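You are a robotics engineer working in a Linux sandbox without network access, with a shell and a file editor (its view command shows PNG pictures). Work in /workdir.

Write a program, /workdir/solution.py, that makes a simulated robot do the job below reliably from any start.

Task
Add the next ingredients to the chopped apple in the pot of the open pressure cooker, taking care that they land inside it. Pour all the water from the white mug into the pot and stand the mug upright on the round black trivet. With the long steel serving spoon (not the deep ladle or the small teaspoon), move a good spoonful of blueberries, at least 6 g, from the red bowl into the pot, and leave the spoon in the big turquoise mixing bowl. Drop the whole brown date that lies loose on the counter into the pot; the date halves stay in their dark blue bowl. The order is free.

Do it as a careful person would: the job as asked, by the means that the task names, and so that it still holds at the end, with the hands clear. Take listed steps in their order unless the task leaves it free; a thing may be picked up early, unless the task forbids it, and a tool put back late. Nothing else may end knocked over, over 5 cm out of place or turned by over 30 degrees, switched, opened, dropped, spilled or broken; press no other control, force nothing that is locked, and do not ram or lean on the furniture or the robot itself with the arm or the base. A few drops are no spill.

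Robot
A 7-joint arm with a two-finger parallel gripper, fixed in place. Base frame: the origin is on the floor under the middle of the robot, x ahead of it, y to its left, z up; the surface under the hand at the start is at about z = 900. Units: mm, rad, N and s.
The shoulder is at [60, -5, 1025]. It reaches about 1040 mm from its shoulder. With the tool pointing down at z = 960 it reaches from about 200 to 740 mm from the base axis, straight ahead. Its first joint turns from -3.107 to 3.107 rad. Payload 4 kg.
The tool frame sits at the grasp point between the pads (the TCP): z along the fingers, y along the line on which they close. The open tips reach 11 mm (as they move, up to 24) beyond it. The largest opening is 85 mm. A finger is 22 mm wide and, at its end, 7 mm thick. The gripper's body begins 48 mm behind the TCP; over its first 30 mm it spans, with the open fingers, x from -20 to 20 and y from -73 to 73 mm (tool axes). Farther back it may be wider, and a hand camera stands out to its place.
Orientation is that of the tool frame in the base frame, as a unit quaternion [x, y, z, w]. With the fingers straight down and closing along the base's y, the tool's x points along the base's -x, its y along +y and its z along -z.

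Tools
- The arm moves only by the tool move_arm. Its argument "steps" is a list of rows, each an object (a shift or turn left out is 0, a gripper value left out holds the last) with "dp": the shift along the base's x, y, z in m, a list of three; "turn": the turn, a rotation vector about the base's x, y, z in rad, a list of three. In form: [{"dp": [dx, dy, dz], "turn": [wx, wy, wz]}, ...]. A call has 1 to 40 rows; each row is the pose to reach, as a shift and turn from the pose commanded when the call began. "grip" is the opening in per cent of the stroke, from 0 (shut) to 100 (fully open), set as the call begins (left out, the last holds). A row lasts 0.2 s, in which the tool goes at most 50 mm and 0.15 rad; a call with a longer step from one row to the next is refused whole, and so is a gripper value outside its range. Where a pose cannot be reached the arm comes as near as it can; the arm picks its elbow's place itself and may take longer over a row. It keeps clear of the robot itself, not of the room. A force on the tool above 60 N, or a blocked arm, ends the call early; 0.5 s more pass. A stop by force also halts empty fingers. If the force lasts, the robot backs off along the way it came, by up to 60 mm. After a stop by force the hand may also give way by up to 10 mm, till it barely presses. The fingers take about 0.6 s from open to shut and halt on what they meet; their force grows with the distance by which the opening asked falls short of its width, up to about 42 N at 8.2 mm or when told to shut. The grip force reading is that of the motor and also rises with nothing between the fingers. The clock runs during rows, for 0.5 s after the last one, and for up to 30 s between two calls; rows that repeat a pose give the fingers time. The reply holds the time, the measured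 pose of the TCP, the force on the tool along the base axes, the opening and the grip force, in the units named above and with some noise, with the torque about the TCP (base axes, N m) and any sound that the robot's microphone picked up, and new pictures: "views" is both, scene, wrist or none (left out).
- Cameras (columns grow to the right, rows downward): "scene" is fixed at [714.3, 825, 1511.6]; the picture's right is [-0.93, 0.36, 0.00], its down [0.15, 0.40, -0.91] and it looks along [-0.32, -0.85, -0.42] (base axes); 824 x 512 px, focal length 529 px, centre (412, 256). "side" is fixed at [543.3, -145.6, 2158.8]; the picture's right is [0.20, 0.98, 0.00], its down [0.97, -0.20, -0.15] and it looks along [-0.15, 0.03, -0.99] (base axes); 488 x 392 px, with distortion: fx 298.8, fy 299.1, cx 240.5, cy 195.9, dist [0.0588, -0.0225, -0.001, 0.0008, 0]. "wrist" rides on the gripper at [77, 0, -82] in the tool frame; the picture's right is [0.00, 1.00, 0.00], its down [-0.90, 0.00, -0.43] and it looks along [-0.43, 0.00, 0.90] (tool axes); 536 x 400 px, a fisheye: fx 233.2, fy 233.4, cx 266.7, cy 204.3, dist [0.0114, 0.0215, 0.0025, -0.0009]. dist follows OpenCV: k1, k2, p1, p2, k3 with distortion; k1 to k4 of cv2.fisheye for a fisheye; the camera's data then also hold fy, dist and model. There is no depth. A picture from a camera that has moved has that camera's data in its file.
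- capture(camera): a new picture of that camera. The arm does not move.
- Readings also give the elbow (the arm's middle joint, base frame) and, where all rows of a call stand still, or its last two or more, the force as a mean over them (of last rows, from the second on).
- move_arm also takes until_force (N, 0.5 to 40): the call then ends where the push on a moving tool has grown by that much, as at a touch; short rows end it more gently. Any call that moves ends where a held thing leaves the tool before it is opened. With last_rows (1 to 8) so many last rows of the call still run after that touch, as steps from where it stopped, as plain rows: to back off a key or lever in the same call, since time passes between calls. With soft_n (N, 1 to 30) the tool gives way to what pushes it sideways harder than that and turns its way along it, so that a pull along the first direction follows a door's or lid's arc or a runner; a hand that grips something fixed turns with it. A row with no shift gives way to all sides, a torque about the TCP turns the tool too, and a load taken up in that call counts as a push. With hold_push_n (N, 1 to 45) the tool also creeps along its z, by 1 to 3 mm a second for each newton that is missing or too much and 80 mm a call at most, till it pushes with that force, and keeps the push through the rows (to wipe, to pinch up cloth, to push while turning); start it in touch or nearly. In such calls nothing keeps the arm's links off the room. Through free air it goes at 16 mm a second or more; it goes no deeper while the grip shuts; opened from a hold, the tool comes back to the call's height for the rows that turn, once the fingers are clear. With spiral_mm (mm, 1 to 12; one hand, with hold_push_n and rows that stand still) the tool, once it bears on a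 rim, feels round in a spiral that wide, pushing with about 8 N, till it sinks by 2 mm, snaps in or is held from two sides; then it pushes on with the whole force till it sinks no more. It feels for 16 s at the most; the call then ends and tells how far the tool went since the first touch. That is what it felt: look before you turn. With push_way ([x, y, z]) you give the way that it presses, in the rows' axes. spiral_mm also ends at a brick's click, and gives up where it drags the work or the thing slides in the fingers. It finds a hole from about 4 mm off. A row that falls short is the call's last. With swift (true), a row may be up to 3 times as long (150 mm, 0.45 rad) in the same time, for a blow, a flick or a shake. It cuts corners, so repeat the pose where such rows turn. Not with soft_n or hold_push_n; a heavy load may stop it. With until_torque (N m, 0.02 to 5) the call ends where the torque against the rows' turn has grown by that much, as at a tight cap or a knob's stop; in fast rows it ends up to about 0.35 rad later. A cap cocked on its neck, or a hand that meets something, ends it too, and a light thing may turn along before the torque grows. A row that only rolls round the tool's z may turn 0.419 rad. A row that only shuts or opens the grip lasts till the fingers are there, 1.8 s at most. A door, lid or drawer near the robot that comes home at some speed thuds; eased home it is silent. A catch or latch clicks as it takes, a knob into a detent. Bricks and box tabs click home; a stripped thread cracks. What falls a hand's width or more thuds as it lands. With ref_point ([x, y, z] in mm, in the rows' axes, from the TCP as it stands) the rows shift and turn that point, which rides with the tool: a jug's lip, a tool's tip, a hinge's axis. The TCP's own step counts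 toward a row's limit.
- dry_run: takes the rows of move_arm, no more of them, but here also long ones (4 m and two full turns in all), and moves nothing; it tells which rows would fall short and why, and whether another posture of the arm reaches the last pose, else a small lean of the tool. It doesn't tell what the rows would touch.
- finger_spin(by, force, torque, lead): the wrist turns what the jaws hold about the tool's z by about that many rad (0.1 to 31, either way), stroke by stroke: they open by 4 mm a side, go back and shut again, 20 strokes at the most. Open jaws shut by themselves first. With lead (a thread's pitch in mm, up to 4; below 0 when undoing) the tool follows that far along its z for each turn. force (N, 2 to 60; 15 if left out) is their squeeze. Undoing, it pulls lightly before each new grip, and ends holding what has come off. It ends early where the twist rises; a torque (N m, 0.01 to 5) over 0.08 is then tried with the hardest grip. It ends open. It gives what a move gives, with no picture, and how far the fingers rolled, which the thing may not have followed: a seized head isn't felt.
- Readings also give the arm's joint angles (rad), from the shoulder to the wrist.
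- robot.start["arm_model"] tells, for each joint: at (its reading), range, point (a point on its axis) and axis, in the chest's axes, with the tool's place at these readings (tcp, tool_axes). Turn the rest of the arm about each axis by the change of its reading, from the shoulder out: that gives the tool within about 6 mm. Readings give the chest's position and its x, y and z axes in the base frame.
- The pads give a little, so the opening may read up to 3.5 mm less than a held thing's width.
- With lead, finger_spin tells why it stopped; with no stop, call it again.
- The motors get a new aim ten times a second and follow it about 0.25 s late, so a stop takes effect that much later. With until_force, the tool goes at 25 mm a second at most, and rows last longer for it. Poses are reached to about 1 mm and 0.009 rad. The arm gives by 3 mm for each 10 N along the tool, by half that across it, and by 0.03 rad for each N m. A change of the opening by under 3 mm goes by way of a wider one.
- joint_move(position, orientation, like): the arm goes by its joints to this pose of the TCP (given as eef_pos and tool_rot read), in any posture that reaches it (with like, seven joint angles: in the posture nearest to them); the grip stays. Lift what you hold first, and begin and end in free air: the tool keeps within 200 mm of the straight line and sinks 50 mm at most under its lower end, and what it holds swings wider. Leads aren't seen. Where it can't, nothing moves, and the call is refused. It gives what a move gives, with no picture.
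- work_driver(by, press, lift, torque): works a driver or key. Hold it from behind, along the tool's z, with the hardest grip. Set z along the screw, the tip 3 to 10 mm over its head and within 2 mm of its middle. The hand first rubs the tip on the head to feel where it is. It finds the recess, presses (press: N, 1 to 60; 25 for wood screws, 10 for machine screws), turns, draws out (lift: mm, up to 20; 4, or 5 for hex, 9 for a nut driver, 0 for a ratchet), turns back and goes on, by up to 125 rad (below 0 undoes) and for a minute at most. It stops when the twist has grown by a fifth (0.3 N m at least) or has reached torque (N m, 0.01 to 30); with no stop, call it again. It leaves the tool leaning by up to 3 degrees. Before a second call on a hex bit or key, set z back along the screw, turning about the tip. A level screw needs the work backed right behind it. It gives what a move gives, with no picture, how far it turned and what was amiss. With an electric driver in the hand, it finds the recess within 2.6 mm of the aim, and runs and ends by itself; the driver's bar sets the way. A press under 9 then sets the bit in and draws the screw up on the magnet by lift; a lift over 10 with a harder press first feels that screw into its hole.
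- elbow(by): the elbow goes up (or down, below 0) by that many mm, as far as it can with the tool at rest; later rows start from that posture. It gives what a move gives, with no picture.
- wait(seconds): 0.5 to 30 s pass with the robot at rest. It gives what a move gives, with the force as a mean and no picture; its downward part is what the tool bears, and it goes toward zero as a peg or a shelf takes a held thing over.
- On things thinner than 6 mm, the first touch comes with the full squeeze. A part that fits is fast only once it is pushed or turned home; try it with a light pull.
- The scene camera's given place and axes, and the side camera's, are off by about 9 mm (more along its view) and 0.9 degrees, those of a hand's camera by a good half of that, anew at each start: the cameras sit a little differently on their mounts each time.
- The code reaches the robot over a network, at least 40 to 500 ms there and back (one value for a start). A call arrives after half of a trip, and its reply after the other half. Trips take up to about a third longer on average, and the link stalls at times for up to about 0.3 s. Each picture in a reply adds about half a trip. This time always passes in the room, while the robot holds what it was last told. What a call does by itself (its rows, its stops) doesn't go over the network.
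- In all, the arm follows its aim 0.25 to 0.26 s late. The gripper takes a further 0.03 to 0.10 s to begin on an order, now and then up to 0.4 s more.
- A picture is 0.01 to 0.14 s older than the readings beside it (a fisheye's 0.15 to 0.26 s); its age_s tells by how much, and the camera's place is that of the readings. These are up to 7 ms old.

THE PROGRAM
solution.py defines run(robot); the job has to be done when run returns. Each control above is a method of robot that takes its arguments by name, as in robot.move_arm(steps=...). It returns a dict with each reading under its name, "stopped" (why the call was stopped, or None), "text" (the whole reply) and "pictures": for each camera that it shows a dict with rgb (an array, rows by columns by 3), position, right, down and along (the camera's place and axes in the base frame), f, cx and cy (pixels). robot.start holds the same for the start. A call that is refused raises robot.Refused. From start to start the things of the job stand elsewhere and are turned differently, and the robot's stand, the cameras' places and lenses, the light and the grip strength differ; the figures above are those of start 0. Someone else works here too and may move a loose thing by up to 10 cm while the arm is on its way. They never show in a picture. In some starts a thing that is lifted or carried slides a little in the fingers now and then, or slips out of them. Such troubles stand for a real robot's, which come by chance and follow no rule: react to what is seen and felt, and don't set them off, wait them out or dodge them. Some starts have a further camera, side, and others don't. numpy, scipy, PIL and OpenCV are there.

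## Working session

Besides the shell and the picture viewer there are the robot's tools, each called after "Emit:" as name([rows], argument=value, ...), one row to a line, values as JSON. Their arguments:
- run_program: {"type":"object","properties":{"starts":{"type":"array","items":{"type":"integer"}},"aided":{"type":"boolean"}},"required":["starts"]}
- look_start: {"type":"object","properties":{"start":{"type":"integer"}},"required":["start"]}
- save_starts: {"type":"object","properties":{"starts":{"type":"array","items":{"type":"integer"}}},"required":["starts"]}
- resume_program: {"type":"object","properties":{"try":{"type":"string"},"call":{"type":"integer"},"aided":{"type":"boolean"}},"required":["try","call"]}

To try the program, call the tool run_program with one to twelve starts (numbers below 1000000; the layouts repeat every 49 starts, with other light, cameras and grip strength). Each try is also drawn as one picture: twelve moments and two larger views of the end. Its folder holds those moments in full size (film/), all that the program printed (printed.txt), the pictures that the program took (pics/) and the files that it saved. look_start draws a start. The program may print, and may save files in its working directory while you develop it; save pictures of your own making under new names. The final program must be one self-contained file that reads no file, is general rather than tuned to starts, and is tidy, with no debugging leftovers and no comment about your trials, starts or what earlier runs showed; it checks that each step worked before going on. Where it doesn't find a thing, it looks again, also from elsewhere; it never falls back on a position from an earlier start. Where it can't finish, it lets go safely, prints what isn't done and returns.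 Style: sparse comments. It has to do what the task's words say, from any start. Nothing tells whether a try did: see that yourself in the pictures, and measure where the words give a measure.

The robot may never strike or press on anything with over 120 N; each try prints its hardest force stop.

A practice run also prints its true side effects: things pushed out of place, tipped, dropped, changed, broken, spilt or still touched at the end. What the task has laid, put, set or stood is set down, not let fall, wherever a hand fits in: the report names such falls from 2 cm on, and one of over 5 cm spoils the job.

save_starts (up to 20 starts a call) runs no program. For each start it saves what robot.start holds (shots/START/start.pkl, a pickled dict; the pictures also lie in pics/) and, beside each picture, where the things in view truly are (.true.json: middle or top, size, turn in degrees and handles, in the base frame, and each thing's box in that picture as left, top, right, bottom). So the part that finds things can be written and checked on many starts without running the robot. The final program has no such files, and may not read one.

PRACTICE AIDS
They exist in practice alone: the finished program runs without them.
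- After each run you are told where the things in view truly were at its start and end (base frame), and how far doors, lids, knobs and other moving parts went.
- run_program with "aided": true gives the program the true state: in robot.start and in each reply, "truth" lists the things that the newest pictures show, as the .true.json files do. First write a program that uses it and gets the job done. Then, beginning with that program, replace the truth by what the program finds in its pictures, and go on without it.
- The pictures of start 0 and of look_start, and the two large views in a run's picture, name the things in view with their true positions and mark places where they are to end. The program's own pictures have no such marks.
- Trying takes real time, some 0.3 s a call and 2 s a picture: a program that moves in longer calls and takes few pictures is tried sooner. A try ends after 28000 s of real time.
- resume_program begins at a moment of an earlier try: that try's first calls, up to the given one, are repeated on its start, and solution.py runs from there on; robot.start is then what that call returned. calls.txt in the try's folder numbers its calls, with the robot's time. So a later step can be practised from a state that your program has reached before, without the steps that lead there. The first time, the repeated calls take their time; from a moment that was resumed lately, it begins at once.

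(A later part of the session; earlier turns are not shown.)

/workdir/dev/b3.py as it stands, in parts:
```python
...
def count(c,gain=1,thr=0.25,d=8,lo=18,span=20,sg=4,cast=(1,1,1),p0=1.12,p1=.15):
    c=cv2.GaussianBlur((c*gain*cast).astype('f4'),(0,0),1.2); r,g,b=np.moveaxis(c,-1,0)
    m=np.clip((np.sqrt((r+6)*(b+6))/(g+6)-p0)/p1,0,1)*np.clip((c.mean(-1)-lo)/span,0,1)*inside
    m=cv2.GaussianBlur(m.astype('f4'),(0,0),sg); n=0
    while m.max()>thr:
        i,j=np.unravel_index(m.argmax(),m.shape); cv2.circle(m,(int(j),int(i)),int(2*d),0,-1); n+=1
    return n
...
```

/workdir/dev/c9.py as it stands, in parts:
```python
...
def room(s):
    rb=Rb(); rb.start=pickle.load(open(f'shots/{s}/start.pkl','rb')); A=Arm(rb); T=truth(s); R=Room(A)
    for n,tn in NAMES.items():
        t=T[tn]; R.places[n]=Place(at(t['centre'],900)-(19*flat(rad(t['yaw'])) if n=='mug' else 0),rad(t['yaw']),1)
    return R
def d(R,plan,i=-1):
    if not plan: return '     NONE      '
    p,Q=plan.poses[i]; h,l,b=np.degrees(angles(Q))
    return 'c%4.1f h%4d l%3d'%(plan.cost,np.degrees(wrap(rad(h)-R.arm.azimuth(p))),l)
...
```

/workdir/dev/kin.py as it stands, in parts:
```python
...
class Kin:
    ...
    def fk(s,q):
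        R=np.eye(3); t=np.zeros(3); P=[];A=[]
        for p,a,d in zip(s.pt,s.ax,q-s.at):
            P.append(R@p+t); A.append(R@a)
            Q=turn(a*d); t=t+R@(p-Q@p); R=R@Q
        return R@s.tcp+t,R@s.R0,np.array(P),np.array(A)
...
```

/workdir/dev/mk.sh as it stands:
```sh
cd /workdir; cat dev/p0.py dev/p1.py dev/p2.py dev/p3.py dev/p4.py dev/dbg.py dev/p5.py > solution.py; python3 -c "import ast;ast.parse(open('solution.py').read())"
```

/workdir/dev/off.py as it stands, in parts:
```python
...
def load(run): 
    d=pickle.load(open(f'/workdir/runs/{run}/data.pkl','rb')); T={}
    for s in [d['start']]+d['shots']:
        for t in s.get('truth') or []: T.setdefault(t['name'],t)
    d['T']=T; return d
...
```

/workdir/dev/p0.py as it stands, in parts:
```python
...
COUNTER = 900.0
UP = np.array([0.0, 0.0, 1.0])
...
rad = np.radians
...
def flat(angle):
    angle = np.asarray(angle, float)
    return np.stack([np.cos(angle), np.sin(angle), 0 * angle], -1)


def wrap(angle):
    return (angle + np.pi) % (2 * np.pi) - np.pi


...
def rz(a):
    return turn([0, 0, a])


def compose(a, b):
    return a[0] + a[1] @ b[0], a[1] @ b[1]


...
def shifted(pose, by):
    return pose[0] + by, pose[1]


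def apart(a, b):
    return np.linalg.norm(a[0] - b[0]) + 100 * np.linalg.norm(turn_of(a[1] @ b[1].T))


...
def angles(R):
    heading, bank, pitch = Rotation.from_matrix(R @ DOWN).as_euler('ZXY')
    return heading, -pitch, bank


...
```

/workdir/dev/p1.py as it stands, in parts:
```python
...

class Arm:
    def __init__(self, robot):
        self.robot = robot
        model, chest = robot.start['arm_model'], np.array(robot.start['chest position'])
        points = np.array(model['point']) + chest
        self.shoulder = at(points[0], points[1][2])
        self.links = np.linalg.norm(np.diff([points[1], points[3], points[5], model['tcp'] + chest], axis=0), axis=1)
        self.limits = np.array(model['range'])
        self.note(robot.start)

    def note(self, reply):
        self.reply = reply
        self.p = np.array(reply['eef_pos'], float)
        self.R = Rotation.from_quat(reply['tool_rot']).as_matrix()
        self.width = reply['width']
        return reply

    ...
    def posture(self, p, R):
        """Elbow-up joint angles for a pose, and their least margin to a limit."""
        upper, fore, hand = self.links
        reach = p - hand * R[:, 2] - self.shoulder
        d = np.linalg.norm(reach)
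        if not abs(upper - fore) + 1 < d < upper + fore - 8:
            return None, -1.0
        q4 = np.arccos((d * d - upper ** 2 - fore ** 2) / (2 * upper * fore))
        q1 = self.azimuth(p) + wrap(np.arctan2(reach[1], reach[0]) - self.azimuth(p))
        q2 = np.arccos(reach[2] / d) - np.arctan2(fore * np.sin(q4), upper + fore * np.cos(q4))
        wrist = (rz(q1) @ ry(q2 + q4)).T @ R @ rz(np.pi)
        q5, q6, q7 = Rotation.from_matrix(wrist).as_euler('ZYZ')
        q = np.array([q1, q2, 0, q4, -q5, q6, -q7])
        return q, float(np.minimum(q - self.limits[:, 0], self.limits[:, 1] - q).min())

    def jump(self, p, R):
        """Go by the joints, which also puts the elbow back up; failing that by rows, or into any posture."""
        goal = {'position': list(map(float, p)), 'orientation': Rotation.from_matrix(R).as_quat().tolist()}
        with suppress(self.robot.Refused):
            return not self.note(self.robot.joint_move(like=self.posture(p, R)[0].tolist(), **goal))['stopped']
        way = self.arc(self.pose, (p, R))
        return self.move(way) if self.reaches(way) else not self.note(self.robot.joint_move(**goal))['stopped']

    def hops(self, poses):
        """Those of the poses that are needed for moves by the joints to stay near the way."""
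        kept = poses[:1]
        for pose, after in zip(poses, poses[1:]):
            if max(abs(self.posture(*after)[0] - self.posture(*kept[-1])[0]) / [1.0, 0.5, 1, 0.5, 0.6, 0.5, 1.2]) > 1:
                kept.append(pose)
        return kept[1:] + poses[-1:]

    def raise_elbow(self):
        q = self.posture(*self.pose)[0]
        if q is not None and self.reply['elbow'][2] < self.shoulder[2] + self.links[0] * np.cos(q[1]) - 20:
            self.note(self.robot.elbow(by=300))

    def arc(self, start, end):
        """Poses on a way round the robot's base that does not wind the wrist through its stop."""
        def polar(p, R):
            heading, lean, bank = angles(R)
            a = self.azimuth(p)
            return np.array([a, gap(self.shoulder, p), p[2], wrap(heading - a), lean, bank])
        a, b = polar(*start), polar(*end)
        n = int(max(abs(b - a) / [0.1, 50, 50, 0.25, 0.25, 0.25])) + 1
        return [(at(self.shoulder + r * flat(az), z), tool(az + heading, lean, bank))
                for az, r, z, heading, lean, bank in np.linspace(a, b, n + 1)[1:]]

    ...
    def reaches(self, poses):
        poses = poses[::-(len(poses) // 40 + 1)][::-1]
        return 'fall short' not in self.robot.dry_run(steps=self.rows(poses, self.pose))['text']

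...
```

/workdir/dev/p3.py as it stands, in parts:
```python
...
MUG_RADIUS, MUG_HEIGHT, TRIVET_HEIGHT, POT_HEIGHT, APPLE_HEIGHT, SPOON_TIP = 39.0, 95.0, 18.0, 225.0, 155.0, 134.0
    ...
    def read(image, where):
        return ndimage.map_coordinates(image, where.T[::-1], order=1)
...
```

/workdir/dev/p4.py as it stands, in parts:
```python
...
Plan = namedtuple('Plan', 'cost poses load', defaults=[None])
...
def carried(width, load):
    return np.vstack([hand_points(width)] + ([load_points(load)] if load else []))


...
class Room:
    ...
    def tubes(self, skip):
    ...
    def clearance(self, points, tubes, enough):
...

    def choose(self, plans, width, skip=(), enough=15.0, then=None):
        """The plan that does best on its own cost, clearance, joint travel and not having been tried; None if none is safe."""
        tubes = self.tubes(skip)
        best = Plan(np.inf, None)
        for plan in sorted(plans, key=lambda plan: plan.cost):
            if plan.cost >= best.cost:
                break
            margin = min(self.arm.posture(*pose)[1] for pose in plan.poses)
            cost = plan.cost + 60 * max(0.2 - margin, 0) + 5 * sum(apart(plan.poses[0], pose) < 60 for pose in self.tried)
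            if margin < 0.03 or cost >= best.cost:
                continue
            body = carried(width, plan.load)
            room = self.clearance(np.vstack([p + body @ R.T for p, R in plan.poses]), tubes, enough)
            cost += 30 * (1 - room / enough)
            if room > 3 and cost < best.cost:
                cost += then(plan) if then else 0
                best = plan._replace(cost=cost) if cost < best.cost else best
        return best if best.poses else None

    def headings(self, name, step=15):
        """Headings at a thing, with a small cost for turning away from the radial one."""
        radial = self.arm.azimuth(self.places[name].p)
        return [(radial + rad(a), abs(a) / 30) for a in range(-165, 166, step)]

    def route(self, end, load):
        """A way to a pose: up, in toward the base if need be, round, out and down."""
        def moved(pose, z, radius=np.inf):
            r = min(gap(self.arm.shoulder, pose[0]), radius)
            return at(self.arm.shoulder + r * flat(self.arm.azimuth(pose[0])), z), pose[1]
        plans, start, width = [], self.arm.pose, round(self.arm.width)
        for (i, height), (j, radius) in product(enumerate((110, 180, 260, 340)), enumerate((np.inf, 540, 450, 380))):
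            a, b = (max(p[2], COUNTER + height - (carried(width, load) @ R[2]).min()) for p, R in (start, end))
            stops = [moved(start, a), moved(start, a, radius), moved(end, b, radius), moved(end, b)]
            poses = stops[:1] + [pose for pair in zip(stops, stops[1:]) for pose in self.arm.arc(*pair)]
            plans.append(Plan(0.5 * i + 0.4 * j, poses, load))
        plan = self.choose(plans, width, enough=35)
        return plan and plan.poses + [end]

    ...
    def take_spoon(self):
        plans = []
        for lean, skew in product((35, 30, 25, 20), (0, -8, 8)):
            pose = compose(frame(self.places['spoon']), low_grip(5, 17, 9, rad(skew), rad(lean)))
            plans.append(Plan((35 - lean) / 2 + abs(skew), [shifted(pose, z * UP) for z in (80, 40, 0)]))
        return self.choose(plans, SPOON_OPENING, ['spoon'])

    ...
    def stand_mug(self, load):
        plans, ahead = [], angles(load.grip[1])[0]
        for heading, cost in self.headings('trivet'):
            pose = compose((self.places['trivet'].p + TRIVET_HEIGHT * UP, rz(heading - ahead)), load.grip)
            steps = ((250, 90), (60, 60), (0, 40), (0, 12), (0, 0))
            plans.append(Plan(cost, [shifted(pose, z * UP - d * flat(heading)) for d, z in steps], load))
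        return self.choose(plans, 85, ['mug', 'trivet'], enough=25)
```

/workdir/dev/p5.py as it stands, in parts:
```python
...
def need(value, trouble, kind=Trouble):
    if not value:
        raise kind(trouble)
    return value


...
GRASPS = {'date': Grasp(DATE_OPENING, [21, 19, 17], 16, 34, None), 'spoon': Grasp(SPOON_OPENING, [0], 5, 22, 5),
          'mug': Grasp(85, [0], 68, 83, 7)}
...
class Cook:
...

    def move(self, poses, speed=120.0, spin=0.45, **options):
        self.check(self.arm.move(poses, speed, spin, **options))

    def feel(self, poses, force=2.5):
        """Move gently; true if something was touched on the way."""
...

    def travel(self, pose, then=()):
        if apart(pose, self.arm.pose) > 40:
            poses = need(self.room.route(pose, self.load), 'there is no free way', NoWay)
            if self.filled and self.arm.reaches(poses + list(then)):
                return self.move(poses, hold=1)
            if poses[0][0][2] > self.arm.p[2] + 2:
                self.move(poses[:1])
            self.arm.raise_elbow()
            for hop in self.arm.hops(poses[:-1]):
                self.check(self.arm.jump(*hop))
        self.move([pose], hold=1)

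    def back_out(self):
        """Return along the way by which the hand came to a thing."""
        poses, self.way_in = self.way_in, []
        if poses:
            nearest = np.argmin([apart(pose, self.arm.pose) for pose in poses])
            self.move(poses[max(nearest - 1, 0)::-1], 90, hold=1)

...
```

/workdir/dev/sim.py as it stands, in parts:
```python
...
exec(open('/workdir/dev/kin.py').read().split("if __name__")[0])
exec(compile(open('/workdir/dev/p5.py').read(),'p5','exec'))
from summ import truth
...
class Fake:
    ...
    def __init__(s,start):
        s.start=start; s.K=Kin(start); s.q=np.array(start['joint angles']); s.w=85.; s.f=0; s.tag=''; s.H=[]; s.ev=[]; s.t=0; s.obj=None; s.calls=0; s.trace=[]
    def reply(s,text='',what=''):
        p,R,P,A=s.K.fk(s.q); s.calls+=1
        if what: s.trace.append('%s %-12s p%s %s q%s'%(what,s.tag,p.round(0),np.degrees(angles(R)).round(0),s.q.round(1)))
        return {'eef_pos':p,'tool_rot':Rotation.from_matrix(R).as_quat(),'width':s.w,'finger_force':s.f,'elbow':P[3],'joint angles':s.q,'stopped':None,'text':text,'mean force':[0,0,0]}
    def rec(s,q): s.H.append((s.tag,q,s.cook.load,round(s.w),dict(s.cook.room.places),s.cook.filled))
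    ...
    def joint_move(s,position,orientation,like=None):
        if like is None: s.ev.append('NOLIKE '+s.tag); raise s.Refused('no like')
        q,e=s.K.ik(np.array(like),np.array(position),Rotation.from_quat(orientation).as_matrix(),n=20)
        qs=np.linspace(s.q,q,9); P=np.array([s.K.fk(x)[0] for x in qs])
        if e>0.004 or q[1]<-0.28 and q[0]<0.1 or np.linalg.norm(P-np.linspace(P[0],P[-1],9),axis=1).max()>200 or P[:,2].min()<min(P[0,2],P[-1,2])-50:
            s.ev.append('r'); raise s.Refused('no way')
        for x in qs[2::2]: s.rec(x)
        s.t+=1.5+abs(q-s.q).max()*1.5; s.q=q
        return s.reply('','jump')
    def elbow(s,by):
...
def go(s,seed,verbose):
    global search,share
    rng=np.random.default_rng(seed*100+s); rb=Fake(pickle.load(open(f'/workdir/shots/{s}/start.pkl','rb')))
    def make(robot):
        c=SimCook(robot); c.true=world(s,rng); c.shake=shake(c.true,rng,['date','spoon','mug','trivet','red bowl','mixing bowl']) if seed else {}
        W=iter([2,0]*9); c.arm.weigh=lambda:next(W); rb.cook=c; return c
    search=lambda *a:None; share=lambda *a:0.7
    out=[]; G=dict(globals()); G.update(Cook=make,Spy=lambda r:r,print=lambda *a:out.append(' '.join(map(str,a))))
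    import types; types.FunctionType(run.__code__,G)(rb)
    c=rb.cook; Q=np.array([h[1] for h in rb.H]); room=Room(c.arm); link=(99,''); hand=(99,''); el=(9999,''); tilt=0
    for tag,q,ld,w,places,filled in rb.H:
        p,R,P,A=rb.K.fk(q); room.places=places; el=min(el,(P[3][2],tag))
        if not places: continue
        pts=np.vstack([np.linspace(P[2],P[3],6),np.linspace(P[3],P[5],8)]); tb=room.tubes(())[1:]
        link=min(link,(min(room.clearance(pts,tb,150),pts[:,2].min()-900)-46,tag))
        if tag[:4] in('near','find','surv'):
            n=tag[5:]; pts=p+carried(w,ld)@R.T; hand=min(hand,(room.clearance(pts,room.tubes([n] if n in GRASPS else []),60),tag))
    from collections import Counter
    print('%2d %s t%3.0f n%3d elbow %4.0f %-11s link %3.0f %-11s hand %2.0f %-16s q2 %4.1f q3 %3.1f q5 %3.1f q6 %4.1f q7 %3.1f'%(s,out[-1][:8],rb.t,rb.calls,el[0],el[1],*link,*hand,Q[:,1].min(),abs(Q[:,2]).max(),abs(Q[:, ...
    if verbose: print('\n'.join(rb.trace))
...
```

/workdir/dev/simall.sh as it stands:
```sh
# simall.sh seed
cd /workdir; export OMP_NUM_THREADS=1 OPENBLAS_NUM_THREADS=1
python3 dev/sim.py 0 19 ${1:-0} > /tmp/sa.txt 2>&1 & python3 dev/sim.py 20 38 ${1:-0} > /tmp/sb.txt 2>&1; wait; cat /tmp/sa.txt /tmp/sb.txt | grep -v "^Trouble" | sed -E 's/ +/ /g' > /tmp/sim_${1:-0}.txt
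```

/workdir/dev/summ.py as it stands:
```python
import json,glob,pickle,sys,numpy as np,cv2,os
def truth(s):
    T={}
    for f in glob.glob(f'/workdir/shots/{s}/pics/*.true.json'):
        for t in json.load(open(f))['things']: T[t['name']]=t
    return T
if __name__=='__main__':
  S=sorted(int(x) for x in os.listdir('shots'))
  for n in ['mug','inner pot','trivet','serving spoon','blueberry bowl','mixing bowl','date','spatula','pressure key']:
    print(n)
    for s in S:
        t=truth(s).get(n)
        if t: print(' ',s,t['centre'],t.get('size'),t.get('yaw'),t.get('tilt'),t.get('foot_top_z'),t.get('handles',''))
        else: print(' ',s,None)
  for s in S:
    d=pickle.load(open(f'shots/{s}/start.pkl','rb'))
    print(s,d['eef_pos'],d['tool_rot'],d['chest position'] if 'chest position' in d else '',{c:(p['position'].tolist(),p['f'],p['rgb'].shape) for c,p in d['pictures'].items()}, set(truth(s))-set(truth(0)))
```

```bash
cd /workdir; python3 dev/sim.py 27 27 0 v | grep -n "spoon" | head -12; python3 dev/sim.py 37 37 0 v | grep -n "spoon" | head -10; python3 - <<'E'
import sys; sys.argv=['x']; exec(open('/workdir/dev/c9.py').read().split("if __name__")[0])
for s in (27,37,6,0):
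    R=room(s); print(s,{n:(p.p[:2].round(0).tolist(),round(np.degrees(p.yaw))) for n,p in R.places.items()}, R.arm.shoulder)
    a=R.take_spoon(); print(d(R,a),a.poses[0][0],R.arm.posture(*a.poses[0]))
E
```

```text
11:27 Not done t256 n115 elbow 1203 near mug    link  42 near mug    hand  9 near trivet      q2 -0.4 q3 0.5 q5 1.7 q6  0.4 q7 2.9 r*2 TROUBLE there is no free way (near spoon)*10
53:jump find spoon   p[ 434. -301. 1161.] [-49.  23.  -0.] q[-0.6  0.1  0.   1.4  0.1  1.2 -0.3]
54:jump find spoon   p[ 287. -326. 1103.] [-72.  15.  -0.] q[-0.9  0.   0.   1.7  0.1  1.2 -0.4]
55:move find spoon   p[ 287. -326. 1103.] [-72.  15.  -0.] q[-0.9  0.   0.   1.7  0.1  1.2 -0.4]
56:move near spoon   p[ 287. -326. 1103.] [-72.  15.  -0.] q[-0.9  0.   0.   1.7  0.1  1.2 -0.4]
57:move near spoon   p[ 287. -326. 1103.] [-72.  15.  -0.] q[-0.9  0.   0.   1.7  0.1  1.2 -0.4]
58:move find spoon   p[ 287. -326. 1103.] [-72.  15.  -0.] q[-0.9  0.   0.   1.7  0.1  1.2 -0.4]
59:move near spoon   p[ 287. -326. 1103.] [-72.  15.  -0.] q[-0.9  0.   0.   1.7  0.1  1.2 -0.4]
60:move near spoon   p[ 287. -326. 1103.] [-72.  15.  -0.] q[-0.9  0.   0.   1.7  0.1  1.2 -0.4]
61:move find spoon   p[ 287. -326. 1103.] [-72.  15.  -0.] q[-0.9  0.   0.   1.7  0.1  1.2 -0.4]
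62:move near spoon   p[ 287. -326. 1103.] [-72.  15.  -0.] q[-0.9  0.   0.   1.7  0.1  1.2 -0.4]
63:move near spoon   p[ 287. -326. 1103.] [-72.  15.  -0.] q[-0.9  0.   0.   1.7  0.1  1.2 -0.4]
11:37 Not done t244 n111 elbow 1203 pour        link  99             hand 17 near pot         q2 -0.4 q3 1.2 q5 1.0 q6  0.4 q7 2.6 r*2 TROUBLE there is no free way (near spoon)*10
50:jump find spoon   p[ 385. -375. 1155.] [-60.  22.  -0.] q[-0.8  0.2  0.   1.4  0.1  1.2 -0.3]
51:jump find spoon   p[ 236. -392. 1103.] [-82.  15.  -0.] q[-1.1  0.1  0.   1.6  0.1  1.2 -0.4]
52:move find spoon   p[ 236. -392. 1103.] [-82.  15.  -0.] q[-1.1  0.1  0.   1.6  0.1  1.2 -0.4]
53:move near spoon   p[ 236. -392. 1103.] [-82.  15.  -0.] q[-1.1  0.1  0.   1.6  0.1  1.2 -0.4]
54:move near spoon   p[ 236. -392. 1103.] [-82.  15.  -0.] q[-1.1  0.1  0.   1.6  0.1  1.2 -0.4]
55:move find spoon   p[ 236. -392. 1103.] [-82.  15.  -0.] q[-1.1  0.1  0.   1.6  0.1  1.2 -0.4]
56:move near spoon   p[ 236. -392. 1103.] [-82.  15.  -0.] q[-1.1  0.1  0.   1.6  0.1  1.2 -0.4]
57:move near spoon   p[ 236. -392. 1103.] [-82.  15.  -0.] q[-1.1  0.1  0.   1.6  0.1  1.2 -0.4]
58:move find spoon   p[ 236. -392. 1103.] [-82.  15.  -0.] q[-1.1  0.1  0.   1.6  0.1  1.2 -0.4]
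27 {'mug': ([441.0, -568.0], 180), 'spoon': ([300.0, -364.0], 113), 'date': ([225.0, -33.0], -41), 'trivet': ([390.0, -30.0], -90), 'mixing bowl': ([280.0, 140.0], -90), 'red bowl': ([480.0, 190.0], -90), 'pot': ([782.0, -150.0], -57)} [  60.1   -0.1 1024.9]
c10.0 h 169 l 35 [ 301.3  -367.05 1008.88] (array([-1.04,  0.81,  0.  ,  0.93, -0.08,  2.01,  3.  ]), 0.034159655250484366)
37 {'mug': ([367.0, -456.0], 11), 'spoon': ([241.0, -432.0], 99), 'date': ([370.0, -285.0], -105), 'trivet': ([343.0, -123.0], -90), 'mixing bowl': ([280.0, 90.0], -90), 'red bowl': ([480.0, 140.0], -90), 'pot': ([782.0, -200.0], -57)} [  60.1    0.  1024.7]
c10.8 h 166 l 29 [ 241.32 -434.03 1009.22] (array([-1.23,  0.82,  0.  ,  0.85, -0.1 ,  1.98,  2.95]), 0.061694840993593125)
6 {'mug': ([75.0, -585.0], -169), 'spoon': ([49.0, -403.0], -135), 'date': ([145.0, -462.0], 35), 'trivet': ([290.0, -332.0], -135), 'mixing bowl': ([332.0, -134.0], -135), 'red bowl': ([509.0, -240.0], -135), 'pot': ([482.0, -695.0], -102)} [  59.9   -0.1 1024.8]
c 0.0 h -43 l 35 [  51.34 -400.66 1008.88] (array([-1.17,  0.1 ,  0.  ,  2.09,  0.77,  0.87, -1.68]), 0.4455977482270175)
0 {'mug': ([311.0, -470.0], -175), 'spoon': ([270.0, -250.0], -90), 'date': ([344.0, -203.0], 154), 'trivet': ([390.0, -30.0], -90), 'mixing bowl': ([280.0, 140.0], -90), 'red bowl': ([493.0, 284.0], -93), 'pot': ([782.0, -150.0], -57)} [  60.     0.1 1024.9]
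c 5.4 h -40 l 25 [ 270.   -249.24 1009.35] (array([-0.51, -0.08,  0.  ,  2.16,  0.49,  0.89, -1.34]), 0.36825529127992995)
```

```bash
cd /workdir; python3 - <<'E'
import re
def sub(f,a,b):
    s=open(f).read(); assert s.count(a)==1,(f,a,s.count(a)); open(f,'w').write(s.replace(a,b))
sub('dev/p1.py','''        """Elbow-up joint angles for a pose, and their least margin to a limit."""''','''        """The arm at a pose with its elbow up, or None if it is out of reach."""''')
sub('dev/p1.py','''            return None, -1.0
''','''            return None
''')
sub('dev/p1.py','''        q = np.array([q1, q2, 0, q4, -q5, q6, -q7])
        return q, float(np.minimum(q - self.limits[:, 0], self.limits[:, 1] - q).min())
''','''        if abs(q5) > np.pi / 2 and q6 < 0.45:
            q5, q6, q7 = wrap(q5 + np.pi), -q6, wrap(q7 + np.pi)
        q = np.array([q1, q2, 0, q4, -q5, q6, -q7])
        margin = np.minimum(q - self.limits[:, 0], self.limits[:, 1] - q).min()
        elbow = self.shoulder + upper * (np.sin(q2) * flat(q1) + np.cos(q2) * UP)
        return Posture(q, margin, q6 * np.cos(q5), elbow, self.shoulder + reach)
''')
sub('dev/p1.py','''class Arm:
''','''# Joint angles, their least margin to a limit, how far the wrist is bent down, and the ends of the forearm.
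# With too little bend the wrist is near its singularity, and a move by the joints could roll the forearm over.
Posture = namedtuple('Posture', 'q margin bend elbow wrist')


class Arm:
''')
sub('dev/p1.py','''        with suppress(self.robot.Refused):
            return not self.note(self.robot.joint_move(like=self.posture(p, R)[0].tolist(), **goal))['stopped']
''','''        posture = self.posture(p, R)
        if posture.bend > 0.2:
            with suppress(self.robot.Refused):
                return not self.note(self.robot.joint_move(like=posture.q.tolist(), **goal))['stopped']
''')
sub('dev/p1.py','self.posture(*after)[0] - self.posture(*kept[-1])[0]','self.posture(*after).q - self.posture(*kept[-1]).q')
sub('dev/p1.py','''        q = self.posture(*self.pose)[0]
        if q is not None and self.reply['elbow'][2] < self.shoulder[2] + self.links[0] * np.cos(q[1]) - 20:
''','''        posture = self.posture(*self.pose)
        if posture and self.reply['elbow'][2] < posture.elbow[2] - 20:
''')
sub('dev/p4.py','''    def choose(self, plans, width, skip=(), enough=15.0, then=None):
        """The plan that does best on its own cost, clearance, joint travel and not having been tried; None if none is safe."""''','''    def choose(self, plans, width, skip=(), enough=15.0, spare=0.08, then=None):
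        """The plan that does best on its own cost, clearance, ease for the arm and not having been tried; None if none is safe."""''')
sub('dev/p4.py','''            margin = min(self.arm.posture(*pose)[1] for pose in plan.poses)
            cost = plan.cost + 60 * max(0.2 - margin, 0) + 5 * sum(apart(plan.poses[0], pose) < 60 for pose in self.tried)
            if margin < 0.03 or cost >= best.cost:
                continue
            body = carried(width, plan.load)
            room = self.clearance(np.vstack([p + body @ R.T for p, R in plan.poses]), tubes, enough)
            cost += 30 * (1 - room / enough)
''','''            postures = [self.arm.posture(*pose) for pose in plan.poses]
            if not all(posture and posture.margin > spare for posture in postures):
                continue
            strain = np.max([(0.2 - s.margin, 0.35 - s.bend, -0.15 - s.q[1]) for s in postures], axis=0).clip(0) @ [60, 10, 15]
            cost = plan.cost + strain + 5 * sum(apart(plan.poses[0], pose) < 60 for pose in self.tried)
            if cost >= best.cost:
                continue
            body = carried(width, plan.load)
            room = min(self.clearance(np.vstack([p + body @ R.T for p, R in plan.poses]), tubes, enough),
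                       self.clearance(np.vstack([np.linspace(s.wrist, s.elbow, 6) for s in postures]), tubes, enough + 60) - 60)
            cost += 30 * (1 - room / enough)
''')
sub('dev/p4.py','self.choose(plans, width, enough=35)','self.choose(plans, width, enough=35, spare=0)')
sub('dev/p4.py','(35, 30, 25, 20), (0, -8, 8))','(35, 30, 25, 20), (0, -9, 9, -18, 18))')
sub('dev/p4.py','''        for heading, cost in self.headings('trivet'):
            pose = compose((self.places['trivet'].p + TRIVET_HEIGHT * UP, rz(heading - ahead)), load.grip)
            steps = ((250, 90), (60, 60), (0, 40), (0, 12), (0, 0))
            plans.append(Plan(cost, [shifted(pose, z * UP - d * flat(heading)) for d, z in steps], load))
''','''        steps = ((250, 90), (60, 60), (0, 40), (0, 12), (0, 0))
        for (heading, cost), aside in product(self.headings('trivet'), (0, -45, 45)):
            pose = compose((self.places['trivet'].p + TRIVET_HEIGHT * UP, rz(heading - ahead)), load.grip)
            poses = [shifted(pose, z * UP - d * flat(heading + rad(aside))) for d, z in steps]
            plans.append(Plan(cost + abs(aside) / 45, poses, load))
''')
sub('dev/p5.py','''    def move(self, poses, speed=120.0, spin=0.45, **options):
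''','''    def move(self, poses, speed=120.0, spin=0.45, **options):
        if self.arm.reply['elbow'][2] < COUNTER + 220:
            self.arm.raise_elbow()
''')
E
time sh dev/simall.sh 0; cat /tmp/sim_0.txt | cut -c1-190
```

```text
 0 All done t277 n106 elbow 1204 pour link 83 pour hand 7 near trivet q2 -0.4 q3 0.8 q5 1.7 q6 0.4 q7 2.5 r*2
 1 All done t290 n113 elbow 1258 take mug link 99 hand 10 near trivet q2 -0.4 q3 1.1 q5 1.1 q6 0.5 q7 2.9 r*2
 2 All done t293 n114 elbow 1176 pour link 99 hand 17 near pot q2 -0.4 q3 1.5 q5 1.2 q6 0.3 q7 2.5 r*2
 3 All done t278 n106 elbow 1235 pour link 99 hand 17 near pot q2 -0.4 q3 0.8 q5 1.2 q6 0.4 q7 2.5 r*2
 4 All done t283 n108 elbow 1220 pour link 93 pour hand 28 near pot q2 -0.4 q3 0.7 q5 1.4 q6 0.7 q7 2.6 r*2
 5 All done t290 n113 elbow 1194 pour link 99 hand 16 near pot q2 -0.4 q3 1.4 q5 1.2 q6 0.3 q7 2.8 r*2
 6 All done t280 n107 elbow 1220 pour link 66 take mug hand 0 near trivet q2 -0.4 q3 0.9 q5 1.6 q6 0.5 q7 2.4 r*2
 7 All done t277 n106 elbow 1264 pour link 99 hand 10 near trivet q2 -0.4 q3 0.7 q5 1.2 q6 0.6 q7 2.5 r*2
 8 All done t279 n107 elbow 1203 pour link 82 pour hand 9 near trivet q2 -0.4 q3 0.9 q5 1.8 q6 0.4 q7 2.5 r*2
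 9 All done t284 n109 elbow 1276 pour link 99 hand 9 near trivet q2 -0.4 q3 0.7 q5 1.2 q6 0.5 q7 2.6 r*3
10 All done t273 n106 elbow 1216 pour link 90 pour hand 25 near mixing bowl q2 -0.4 q3 0.9 q5 1.2 q6 0.7 q7 2.5 r*2
11 All done t270 n104 elbow 1264 pour link 99 hand 10 near trivet q2 -0.4 q3 0.7 q5 1.3 q6 0.6 q7 2.5 r*2
12 All done t292 n111 elbow 1278 pour link 99 hand 3 near trivet q2 -0.4 q3 0.9 q5 1.3 q6 0.7 q7 2.7 r*4
13 All done t270 n104 elbow 1220 pour link 98 pour hand 16 near pot q2 -0.4 q3 0.9 q5 1.2 q6 0.4 q7 2.5 r*2
14 All done t272 n105 elbow 1210 pour link 79 take mug hand 16 near pot q2 -0.4 q3 1.2 q5 1.1 q6 0.4 q7 2.6 r*2
15 All done t283 n109 elbow 1253 pour link 99 hand 17 near pot q2 -0.4 q3 1.2 q5 1.1 q6 0.3 q7 2.5 r*2
16 All done t321 n126 elbow 1252 take mug link 99 hand 16 near pot q2 -0.5 q3 1.6 q5 1.2 q6 0.3 q7 2.7 r*4 dry near pot*1
17 All done t272 n105 elbow 1260 pour link 99 hand 10 near trivet q2 -0.4 q3 0.8 q5 1.2 q6 0.7 q7 2.6 r*2
18 All done t292 n112 elbow 1197 pour link 99 hand 16 near pot q2 -0.4 q3 1.5 q5 1.4 q6 0.3 q7 2.9 r*2
19 All done t295 n114 elbow 1169 pour link 99 hand 17 near pot q2 -0.4 q3 1.6 q5 1.2 q6 0.3 q7 2.7 r*2
20 All done t289 n111 elbow 1182 pour link 99 hand 17 near pot q2 -0.4 q3 1.6 q5 1.3 q6 0.3 q7 2.8 r*2
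21 All done t295 n114 elbow 1181 pour link 99 hand 16 near trivet q2 -0.4 q3 1.4 q5 1.1 q6 0.4 q7 2.8 r*2
22 All done t274 n105 elbow 1229 pour link 97 pour hand 17 near pot q2 -0.4 q3 0.8 q5 1.1 q6 -0.1 q7 2.5 r*2
23 All done t270 n103 elbow 1252 tip link 99 hand 11 near trivet q2 -0.4 q3 0.9 q5 1.5 q6 0.7 q7 2.5 r*2
24 All done t274 n106 elbow 1265 pour link 99 hand 10 near trivet q2 -0.4 q3 0.7 q5 1.2 q6 0.5 q7 2.5 r*2
25 All done t300 n115 elbow 1219 pour link 55 near mug hand 9 near trivet q2 -0.4 q3 1.1 q5 1.7 q6 0.4 q7 2.9 r*2
26 All done t298 n118 elbow 1246 pour link 99 hand 16 near pot q2 -0.4 q3 1.3 q5 1.1 q6 0.3 q7 2.5 r*2 dry near pot*1
27 All done t295 n113 elbow 1203 near mug link 42 near mug hand 9 near trivet q2 -0.4 q3 0.5 q5 1.7 q6 0.4 q7 2.9 r*2
28 All done t270 n104 elbow 1233 pour link 99 hand 17 near pot q2 -0.4 q3 0.8 q5 1.1 q6 0.7 q7 2.5 r*2
29 All done t300 n119 elbow 1246 pour link 99 hand 16 near pot q2 -0.4 q3 1.3 q5 1.1 q6 0.3 q7 2.5 r*2 dry near pot*1
30 All done t276 n107 elbow 1200 pour link 83 pour hand 29 near pot q2 -0.4 q3 0.9 q5 1.3 q6 0.7 q7 2.5 r*2
31 All done t300 n115 elbow 1180 pour link 99 hand 16 near pot q2 -0.4 q3 1.6 q5 1.2 q6 0.3 q7 2.8 r*2
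32 All done t303 n117 elbow 1186 pour link 99 hand 16 near pot q2 -0.4 q3 1.6 q5 1.3 q6 0.3 q7 2.7 r*2
33 All done t268 n103 elbow 1236 pour link 99 hand 16 near pot q2 -0.4 q3 0.9 q5 1.2 q6 0.6 q7 2.5 r*2
34 All done t309 n118 elbow 1177 pour link 99 hand 16 near pot q2 -0.4 q3 1.6 q5 1.2 q6 0.3 q7 2.8 r*2
35 All done t285 n110 elbow 1254 pour link 99 hand 16 near pot q2 -0.4 q3 0.9 q5 1.5 q6 0.5 q7 2.7 r*2
36 All done t290 n113 elbow 1160 pour link 62 take mug hand 16 near pot q2 -0.4 q3 1.6 q5 1.2 q6 0.3 q7 2.9 r*2
37 All done t277 n107 elbow 1248 pour link 99 hand 7 near trivet q2 -0.4 q3 0.9 q5 1.1 q6 0.7 q7 3.0 r*2
38 All done t275 n106 elbow 1252 pour link 99 hand 16 near pot q2 -0.4 q3 0.6 q5 1.4 q6 0.7 q7 2.8 r*2
real	1m39.816s
user	2m54.755s
sys	0m0.225s
```

```bash
cd /workdir; python3 - <<'E'
def sub(f,a,b):
    s=open(f).read(); assert s.count(a)==1,(f,a,s.count(a)); open(f,'w').write(s.replace(a,b))
sub('dev/sim.py',"hand=min(hand,(room.clearance(pts,room.tubes([n] if n in GRASPS else []),60),tag))","""tb=room.tubes([n] if n in GRASPS else []); cl=room.clearance(pts,tb,60); hand=min(hand,(cl,tag))
            if verbose and cl<12: k=np.argmin([room.clearance(pts,tb[i:i+1],60) for i in range(len(tb))]); print(tag,'cl %.0f'%cl,tb[k],p.round(0),np.degrees(angles(R)).round(0),'hand only %.0f'%room.clearance(p+carried(w,None)@R.T,tb,60))""")
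E
for s in 6 12 0; do python3 dev/sim.py $s $s 0 v | grep "^near\|trivet\|stand" | cut -c1-140; done
```

```text
near trivet cl 0 [ 482. -695.   88.  137.  227.] [ 336. -568. 1190.] [-57.  51.  -1.] hand only 60
near trivet cl 4 [ 482. -695.   88.  137.  227.] [ 321. -561. 1179.] [-54.  50.  -0.] hand only 60
 6 All done t280 n107 elbow 1220 pour        link  66 take mug    hand  0 near trivet      q2 -0.4 q3 0.9 q5 1.6 q6  0.5 q7 2.4 r*2
jump near trivet  p[ 294. -558. 1195.] [-50.  55.  -0.] q[-1.4  0.2  0.   1.6 -0.8  0.6  1. ]
jump near trivet  p[ 238. -535. 1176.] [-41.  55.  -0.] q[-1.6  0.2  0.   1.7 -1.   0.9  1.4]
jump near trivet  p[ 141. -473. 1138.] [-22.  55.  -0.] q[-2.   0.3  0.   1.7 -1.   1.4  1.9]
jump near trivet  p[  39. -353. 1081.] [ 5. 55.  0.] q[-2.2  0.5  0.   1.6 -0.7  1.8  2.4]
move near trivet  p[  39. -353. 1079.] [ 5. 55.  0.] q[-2.2  0.5  0.   1.6 -0.7  1.8  2.4]
move stand        p[ 288. -332. 1029.] [ 5. 55.  0.] q[-1.8  0.3 -0.2  2.  -1.   1.2  2.3]
move stand        p[ 288. -332.  989.] [ 5. 55.  0.] q[-1.8  0.4 -0.2  2.1 -1.   1.1  2.4]
move stand        p[ 288. -332.  989.] [ 5. 55.  0.] q[-1.8  0.4 -0.2  2.1 -1.   1.1  2.4]
move stand        p[ 228. -337. 1099.] [ 5. 55.  0.] q[-1.9  0.2 -0.1  1.9 -0.9  1.5  2.2]
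near trivet cl 3 [ 782. -100.   88.  137.  227.] [ 585. -178. 1192.] [11. 53.  0.] hand only 60
12 All done t292 n111 elbow 1278 pour        link  99             hand  3 near trivet      q2 -0.4 q3 0.9 q5 1.3 q6  0.7 q7 2.7 r*4
jump near trivet  p[ 509. -199. 1170.] [24. 55. -0.] q[-1.   0.2  0.   1.7 -1.   1.2  1.7]
jump near trivet  p[ 403. -241. 1103.] [51. 55.  0.] q[-1.2  0.5  0.   1.5 -0.8  1.7  2.2]
jump near trivet  p[ 368. -247. 1081.] [59. 55.  0.] q[-1.2  0.5  0.   1.5 -0.7  1.8  2.3]
move near trivet  p[ 368. -247. 1079.] [59. 55.  0.] q[-1.2  0.5  0.   1.5 -0.7  1.8  2.3]
move stand        p[ 306.   -5. 1029.] [59. 55.  0.] q[-1.1  0.1 -0.1  2.3 -0.8  1.4  2.5]
move stand        p[306.  -5. 989.] [59. 55.  0.] q[-1.1  0.2 -0.1  2.4 -0.8  1.3  2.7]
move stand        p[306.  -5. 989.] [59. 55.  0.] q[-1.1  0.2 -0.1  2.4 -0.8  1.3  2.7]
move stand        p[ 275.  -56. 1099.] [59. 55.  0.] q[-1.3  0.1  0.   2.1 -0.7  1.7  2.5]
near trivet cl 9 [ 782. -150.   88.  137.  227.] [ 600. -121. 1201.] [-24.  53.  -1.] hand only 60
near trivet cl 7 [ 782. -150.   88.  137.  227.] [ 590. -127. 1195.] [-21.  52.  -1.] hand only 60
near trivet cl 12 [ 782. -150.   88.  137.  227.] [ 582. -137. 1195.] [-19.  53.  -0.] hand only 60
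 0 All done t277 n106 elbow 1204 pour        link  83 pour        hand  7 near trivet      q2 -0.4 q3 0.8 q5 1.7 q6  0.4 q7 2.5 r*2
jump near trivet  p[ 573. -151. 1199.] [-18.  55.  -0.] q[-0.3 -0.1  0.   1.9  0.1  0.4 -0.1]
jump near trivet  p[ 532. -179. 1184.] [-9. 55. -0.] q[-0.6 -0.1  0.   1.9 -0.8  0.5  0.9]
jump near trivet  p[ 490. -203. 1170.] [ 0. 55. -0.] q[-0.9 -0.1  0.   2.  -1.   0.8  1.4]
jump near trivet  p[ 448. -221. 1155.] [ 9. 55. -0.] q[-1.1  0.   0.   1.9 -1.1  1.1  1.7]
jump near trivet  p[ 363. -242. 1125.] [28. 55. -0.] q[-1.4  0.2  0.   1.8 -0.9  1.5  2.1]
jump near trivet  p[ 245. -236. 1081.] [55. 55.  0.] q[-1.5  0.4  0.   1.7 -0.6  1.8  2.5]
move near trivet  p[ 245. -236. 1079.] [55. 55.  0.] q[-1.5  0.4  0.   1.7 -0.6  1.8  2.5]
move stand        p[ 389.  -32. 1029.] [55. 55.  0.] q[-1.1  0.2 -0.2  2.2 -0.9  1.3  2.4]
move stand        p[389. -32. 989.] [55. 55.  0.] q[-1.1  0.3 -0.2  2.2 -0.9  1.2  2.5]
move stand        p[389. -32. 989.] [55. 55.  0.] q[-1.1  0.3 -0.2  2.2 -0.9  1.2  2.5]
move stand        p[ 354.  -81. 1099.] [55. 55.  0.] q[-1.2  0.1 -0.1  2.  -0.8  1.6  2.3]
```

```bash
cd /workdir; cp dev/p1.py dev/old/p1_hops.py; cp dev/p5.py dev/old/p5_hops.py; python3 - <<'E'
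def sub(f,a,b):
    s=open(f).read(); assert s.count(a)==1,(f,a,s.count(a)); open(f,'w').write(s.replace(a,b))
s=open('dev/p1.py').read()
a=s.index('    def jump('); b=s.index('    def arc(')
s=s[:a]+'''    def by_joints(self, p, R, **like):
        return not self.note(self.robot.joint_move(position=p.tolist(), orientation=Rotation.from_matrix(R).as_quat().tolist(),
                                                   **like))['stopped']

    def jump(self, p, R):
        """Go through free air by the joints, with the elbow up; failing that by rows, or into any posture."""
        with suppress(self.robot.Refused):
            return self.by_joints(p, R, like=self.posture(p, R).q.tolist())
        way = self.arc(self.pose, (p, R))
        return self.move(way) if self.reaches(way) else self.by_joints(p, R)

    def raise_elbow(self):
        posture = self.posture(*self.pose)
        if posture and self.reply['elbow'][2] < posture.elbow[2] - 10:
            self.note(self.robot.elbow(by=300))

    def straighten(self):
        """With the tool in place, undo the twist that moves by rows leave in the arm."""
        self.raise_elbow()
        posture = self.posture(*self.pose)
        twist = np.abs(posture.q - self.reply['joint angles']) if posture else np.zeros(7)
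        if twist.max() > 0.3 and twist[4:].max() < 1 and posture.margin > 0:
            with suppress(self.robot.Refused):
                self.by_joints(*self.pose, like=posture.q.tolist())

'''+s[b:]
open('dev/p1.py','w').write(s)
sub('dev/p1.py','''# With too little bend the wrist is near its singularity, and a move by the joints could roll the forearm over.''','''# With too little bend the wrist is near its singularity, where the forearm may roll over.''')
s=open('dev/p5.py').read()
a=s.index('    def travel('); b=s.index('    def back_out(')
s=s[:a]+'''    def travel(self, pose, then=()):
        if apart(pose, self.arm.pose) < 40:
            return self.move([pose], hold=1)
        poses = need(self.room.route(pose, self.load), 'there is no free way', NoWay)
        if self.filled and self.arm.reaches(poses + list(then)):
            return self.move(poses, hold=1)
        for part in (poses[:1], poses[1:-1]):
            if apart(part[-1], self.arm.pose) > 3:
                self.move(part, *(() if self.filled else (200, 0.6)))
            self.arm.straighten()
        self.move([pose], hold=1)

'''+s[b:]
open('dev/p5.py','w').write(s)
sub('dev/sim.py',"        for x in qs[2::2]: s.rec(x)\n","""        for x in qs[2::2]: s.rec(x)
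        if np.linalg.norm(P[0]-P[-1])<1: s.wob=max(s.wob,max(apart(s.K.fk(x)[:2],s.K.fk(q)[:2]) for x in qs))
""")
sub('dev/sim.py',"s.calls=0;","s.calls=0; s.wob=0;")
sub('dev/sim.py',"' '.join('%s*%d'%x","'q1 %.1f w%.0f'%(abs(Q[:,0]).max(),rb.wob),' '.join('%s*%d'%x")
E
time sh dev/simall.sh 0; cat /tmp/sim_0.txt | cut -c1-190
```

```text
 0 All done t269 n 97 elbow 1202 pour link 82 pour hand 13 near trivet q2 -0.4 q3 1.4 q5 1.5 q6 0.4 q7 2.8 q1 1.4 w8 r*2 e*2
 1 All done t278 n100 elbow 1248 near mug link 99 hand 17 near pot q2 -0.4 q3 1.4 q5 1.1 q6 0.5 q7 3.0 q1 1.6 w11 r*2 e*3
 2 All done t281 n100 elbow 1117 near trivet link 99 hand 17 near pot q2 -1.4 q3 2.7 q5 1.2 q6 0.4 q7 2.5 q1 1.6 w63 r*2 e*3
 3 All done t268 n 96 elbow 1241 pour link 99 hand 17 near pot q2 -0.4 q3 1.4 q5 1.2 q6 0.4 q7 2.4 q1 1.6 w6 r*2 e*1
 4 All done t269 n 97 elbow 1211 pour link 88 pour hand 27 near trivet q2 -0.4 q3 1.4 q5 1.2 q6 0.7 q7 2.7 q1 1.4 w7 r*2 e*1
 5 All done t278 n 99 elbow 1161 near trivet link 99 hand 16 near pot q2 -1.3 q3 2.9 q5 1.2 q6 0.3 q7 2.9 q1 1.7 w161 r*2 e*2
 6 All done t281 n100 elbow 1220 pour link 66 take mug hand 6 near trivet q2 -0.5 q3 2.8 q5 1.6 q6 0.5 q7 2.4 q1 2.3 w156 r*2 e*1
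 7 All done t274 n 99 elbow 1273 pour link 99 hand 14 near trivet q2 -0.4 q3 1.4 q5 1.3 q6 0.6 q7 2.6 q1 1.8 w13 r*2 e*2
 8 All done t270 n 98 elbow 1203 pour link 82 pour hand 13 near trivet q2 -0.4 q3 1.5 q5 1.8 q6 0.4 q7 2.8 q1 1.7 w7 r*2 e*2
 9 All done t286 n102 elbow 1255 pour link 99 hand 17 near pot q2 -0.7 q3 2.9 q5 1.2 q6 0.5 q7 2.6 q1 1.8 w153 r*2 e*4
10 All done t269 n 98 elbow 1218 pour link 92 pour hand 28 near pot q2 -0.4 q3 1.4 q5 1.2 q6 0.6 q7 2.5 q1 2.0 w8 r*2 e*3
11 All done t265 n 96 elbow 1249 pour link 99 hand 17 near pot q2 -0.4 q3 1.4 q5 1.2 q6 0.6 q7 2.6 q1 1.4 w7 r*2 e*1
12 All done t288 n101 elbow 1278 pour link 99 hand 15 near trivet q2 -0.9 q3 2.9 q5 1.3 q6 0.7 q7 2.7 q1 1.7 w152 r*2 e*3
13 All done t264 n 96 elbow 1214 pour link 96 pour hand 16 near pot q2 -0.4 q3 1.4 q5 1.2 q6 0.4 q7 2.5 q1 1.7 w6 r*2 e*1
14 All done t275 n100 elbow 1210 pour link 79 take mug hand 15 near trivet q2 -0.4 q3 1.4 q5 1.1 q6 0.4 q7 2.7 q1 1.6 w6 r*2 e*2
15 All done t279 n100 elbow 1096 near trivet link 99 hand 17 near pot q2 -1.4 q3 2.9 q5 1.1 q6 0.4 q7 2.5 q1 1.9 w140 r*2 e*3
16 All done t315 n112 elbow 1082 near trivet link 86 pour hand 16 near pot q2 -1.1 q3 3.1 q5 2.4 q6 0.4 q7 2.7 q1 3.1 w146 r*4 e*8 dry near pot*1 SHORT pour*1 TROUBLE the arm was stopped (po
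17 All done t267 n 96 elbow 1262 pour link 99 hand 17 near pot q2 -0.4 q3 1.4 q5 1.2 q6 0.7 q7 2.6 q1 1.7 w9 r*2 e*2
18 All done t291 n102 elbow 1105 near trivet link 99 hand 15 near trivet q2 -1.4 q3 3.0 q5 1.5 q6 0.4 q7 2.9 q1 1.9 w197 r*2 e*3
19 All done t280 n 99 elbow 1098 near trivet link 99 hand 17 near pot q2 -1.4 q3 2.7 q5 1.2 q6 0.4 q7 2.7 q1 1.6 w63 r*2 e*2
20 All done t283 n100 elbow 1123 near trivet link 99 hand 17 near pot q2 -1.3 q3 2.9 q5 1.2 q6 0.4 q7 2.9 q1 1.5 w140 r*2 e*3
21 All done t282 n100 elbow 1171 near trivet link 99 hand 15 near trivet q2 -1.2 q3 2.9 q5 1.1 q6 0.4 q7 2.8 q1 1.6 w143 r*2 e*3
22 All done t271 n 98 elbow 1243 pour link 99 hand 15 near trivet q2 -0.4 q3 1.4 q5 1.3 q6 -0.1 q7 2.5 q1 1.4 w5 r*2 e*2
23 All done t273 n 99 elbow 1252 tip link 99 hand 16 near pot q2 -0.4 q3 1.4 q5 1.5 q6 0.6 q7 2.5 q1 1.9 w8 r*2 e*1
24 All done t264 n 95 elbow 1260 near mug link 99 hand 17 near pot q2 -0.4 q3 1.4 q5 1.2 q6 0.5 q7 2.5 q1 1.8 w9 r*2 e*2
25 All done t288 n101 elbow 1219 pour link 54 near mug hand 13 near trivet q2 -0.8 q3 3.0 q5 1.7 q6 0.4 q7 3.0 q1 1.6 w141 r*2 e*2
26 All done t293 n108 elbow 1079 near trivet link 70 pour hand 16 near pot q2 -1.2 q3 3.1 q5 2.5 q6 0.4 q7 2.5 q1 3.1 w8 r*6 e*5 dry near pot*2 SHORT pour*1 TROUBLE the arm was stopped (pour
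27 All done t284 n100 elbow 1197 near mug link 41 near mug hand 13 near trivet q2 -0.4 q3 1.5 q5 1.7 q6 0.4 q7 2.9 q1 1.4 w7 r*2 e*2
28 All done t266 n 96 elbow 1238 pour link 99 hand 17 near pot q2 -0.4 q3 1.4 q5 1.2 q6 0.7 q7 2.5 q1 1.8 w6 r*2 e*2
29 All done t289 n107 elbow 1079 near trivet link 70 pour hand 16 near pot q2 -1.2 q3 3.1 q5 2.5 q6 0.4 q7 2.5 q1 3.1 w5 r*6 e*5 dry near pot*2 SHORT pour*1 TROUBLE the arm was stopped (pour
30 All done t267 n 97 elbow 1190 pour link 78 pour hand 27 near red bowl q2 -0.4 q3 1.4 q5 1.3 q6 0.7 q7 2.4 q1 1.4 w6 r*2 e*1
31 All done t288 n101 elbow 1105 near trivet link 99 hand 13 near trivet q2 -1.4 q3 2.9 q5 1.3 q6 0.4 q7 2.8 q1 1.6 w140 r*2 e*3
32 All done t285 n 99 elbow 1105 near trivet link 99 hand 14 near trivet q2 -1.4 q3 2.9 q5 1.3 q6 0.4 q7 2.6 q1 1.6 w140 r*2 e*2
33 All done t266 n 97 elbow 1236 pour link 99 hand 16 near pot q2 -0.4 q3 1.4 q5 1.2 q6 0.6 q7 2.5 q1 1.6 w7 r*2 e*1
34 All done t290 n100 elbow 1147 near trivet link 99 hand 16 near pot q2 -1.3 q3 2.9 q5 1.1 q6 0.4 q7 2.8 q1 1.5 w140 r*2 e*2
35 All done t275 n 98 elbow 1254 pour link 99 hand 9 near trivet q2 -0.4 q3 1.4 q5 1.5 q6 0.5 q7 2.7 q1 1.4 w9 r*2 e*3
36 All done t280 n100 elbow 1132 near trivet link 62 take mug hand 16 near pot q2 -1.3 q3 2.7 q5 1.2 q6 0.4 q7 2.7 q1 1.7 w64 r*2 e*3
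37 All done t280 n101 elbow 1203 pour link 99 hand 14 near trivet q2 -0.4 q3 1.5 q5 1.2 q6 0.4 q7 3.0 q1 1.8 w6 r*2 e*2
38 All done t271 n 98 elbow 1244 pour link 99 hand 15 near trivet q2 -0.4 q3 1.4 q5 1.3 q6 0.6 q7 3.0 q1 1.4 w13 r*2 e*3
real	1m31.677s
user	2m45.144s
sys	0m0.359s
```

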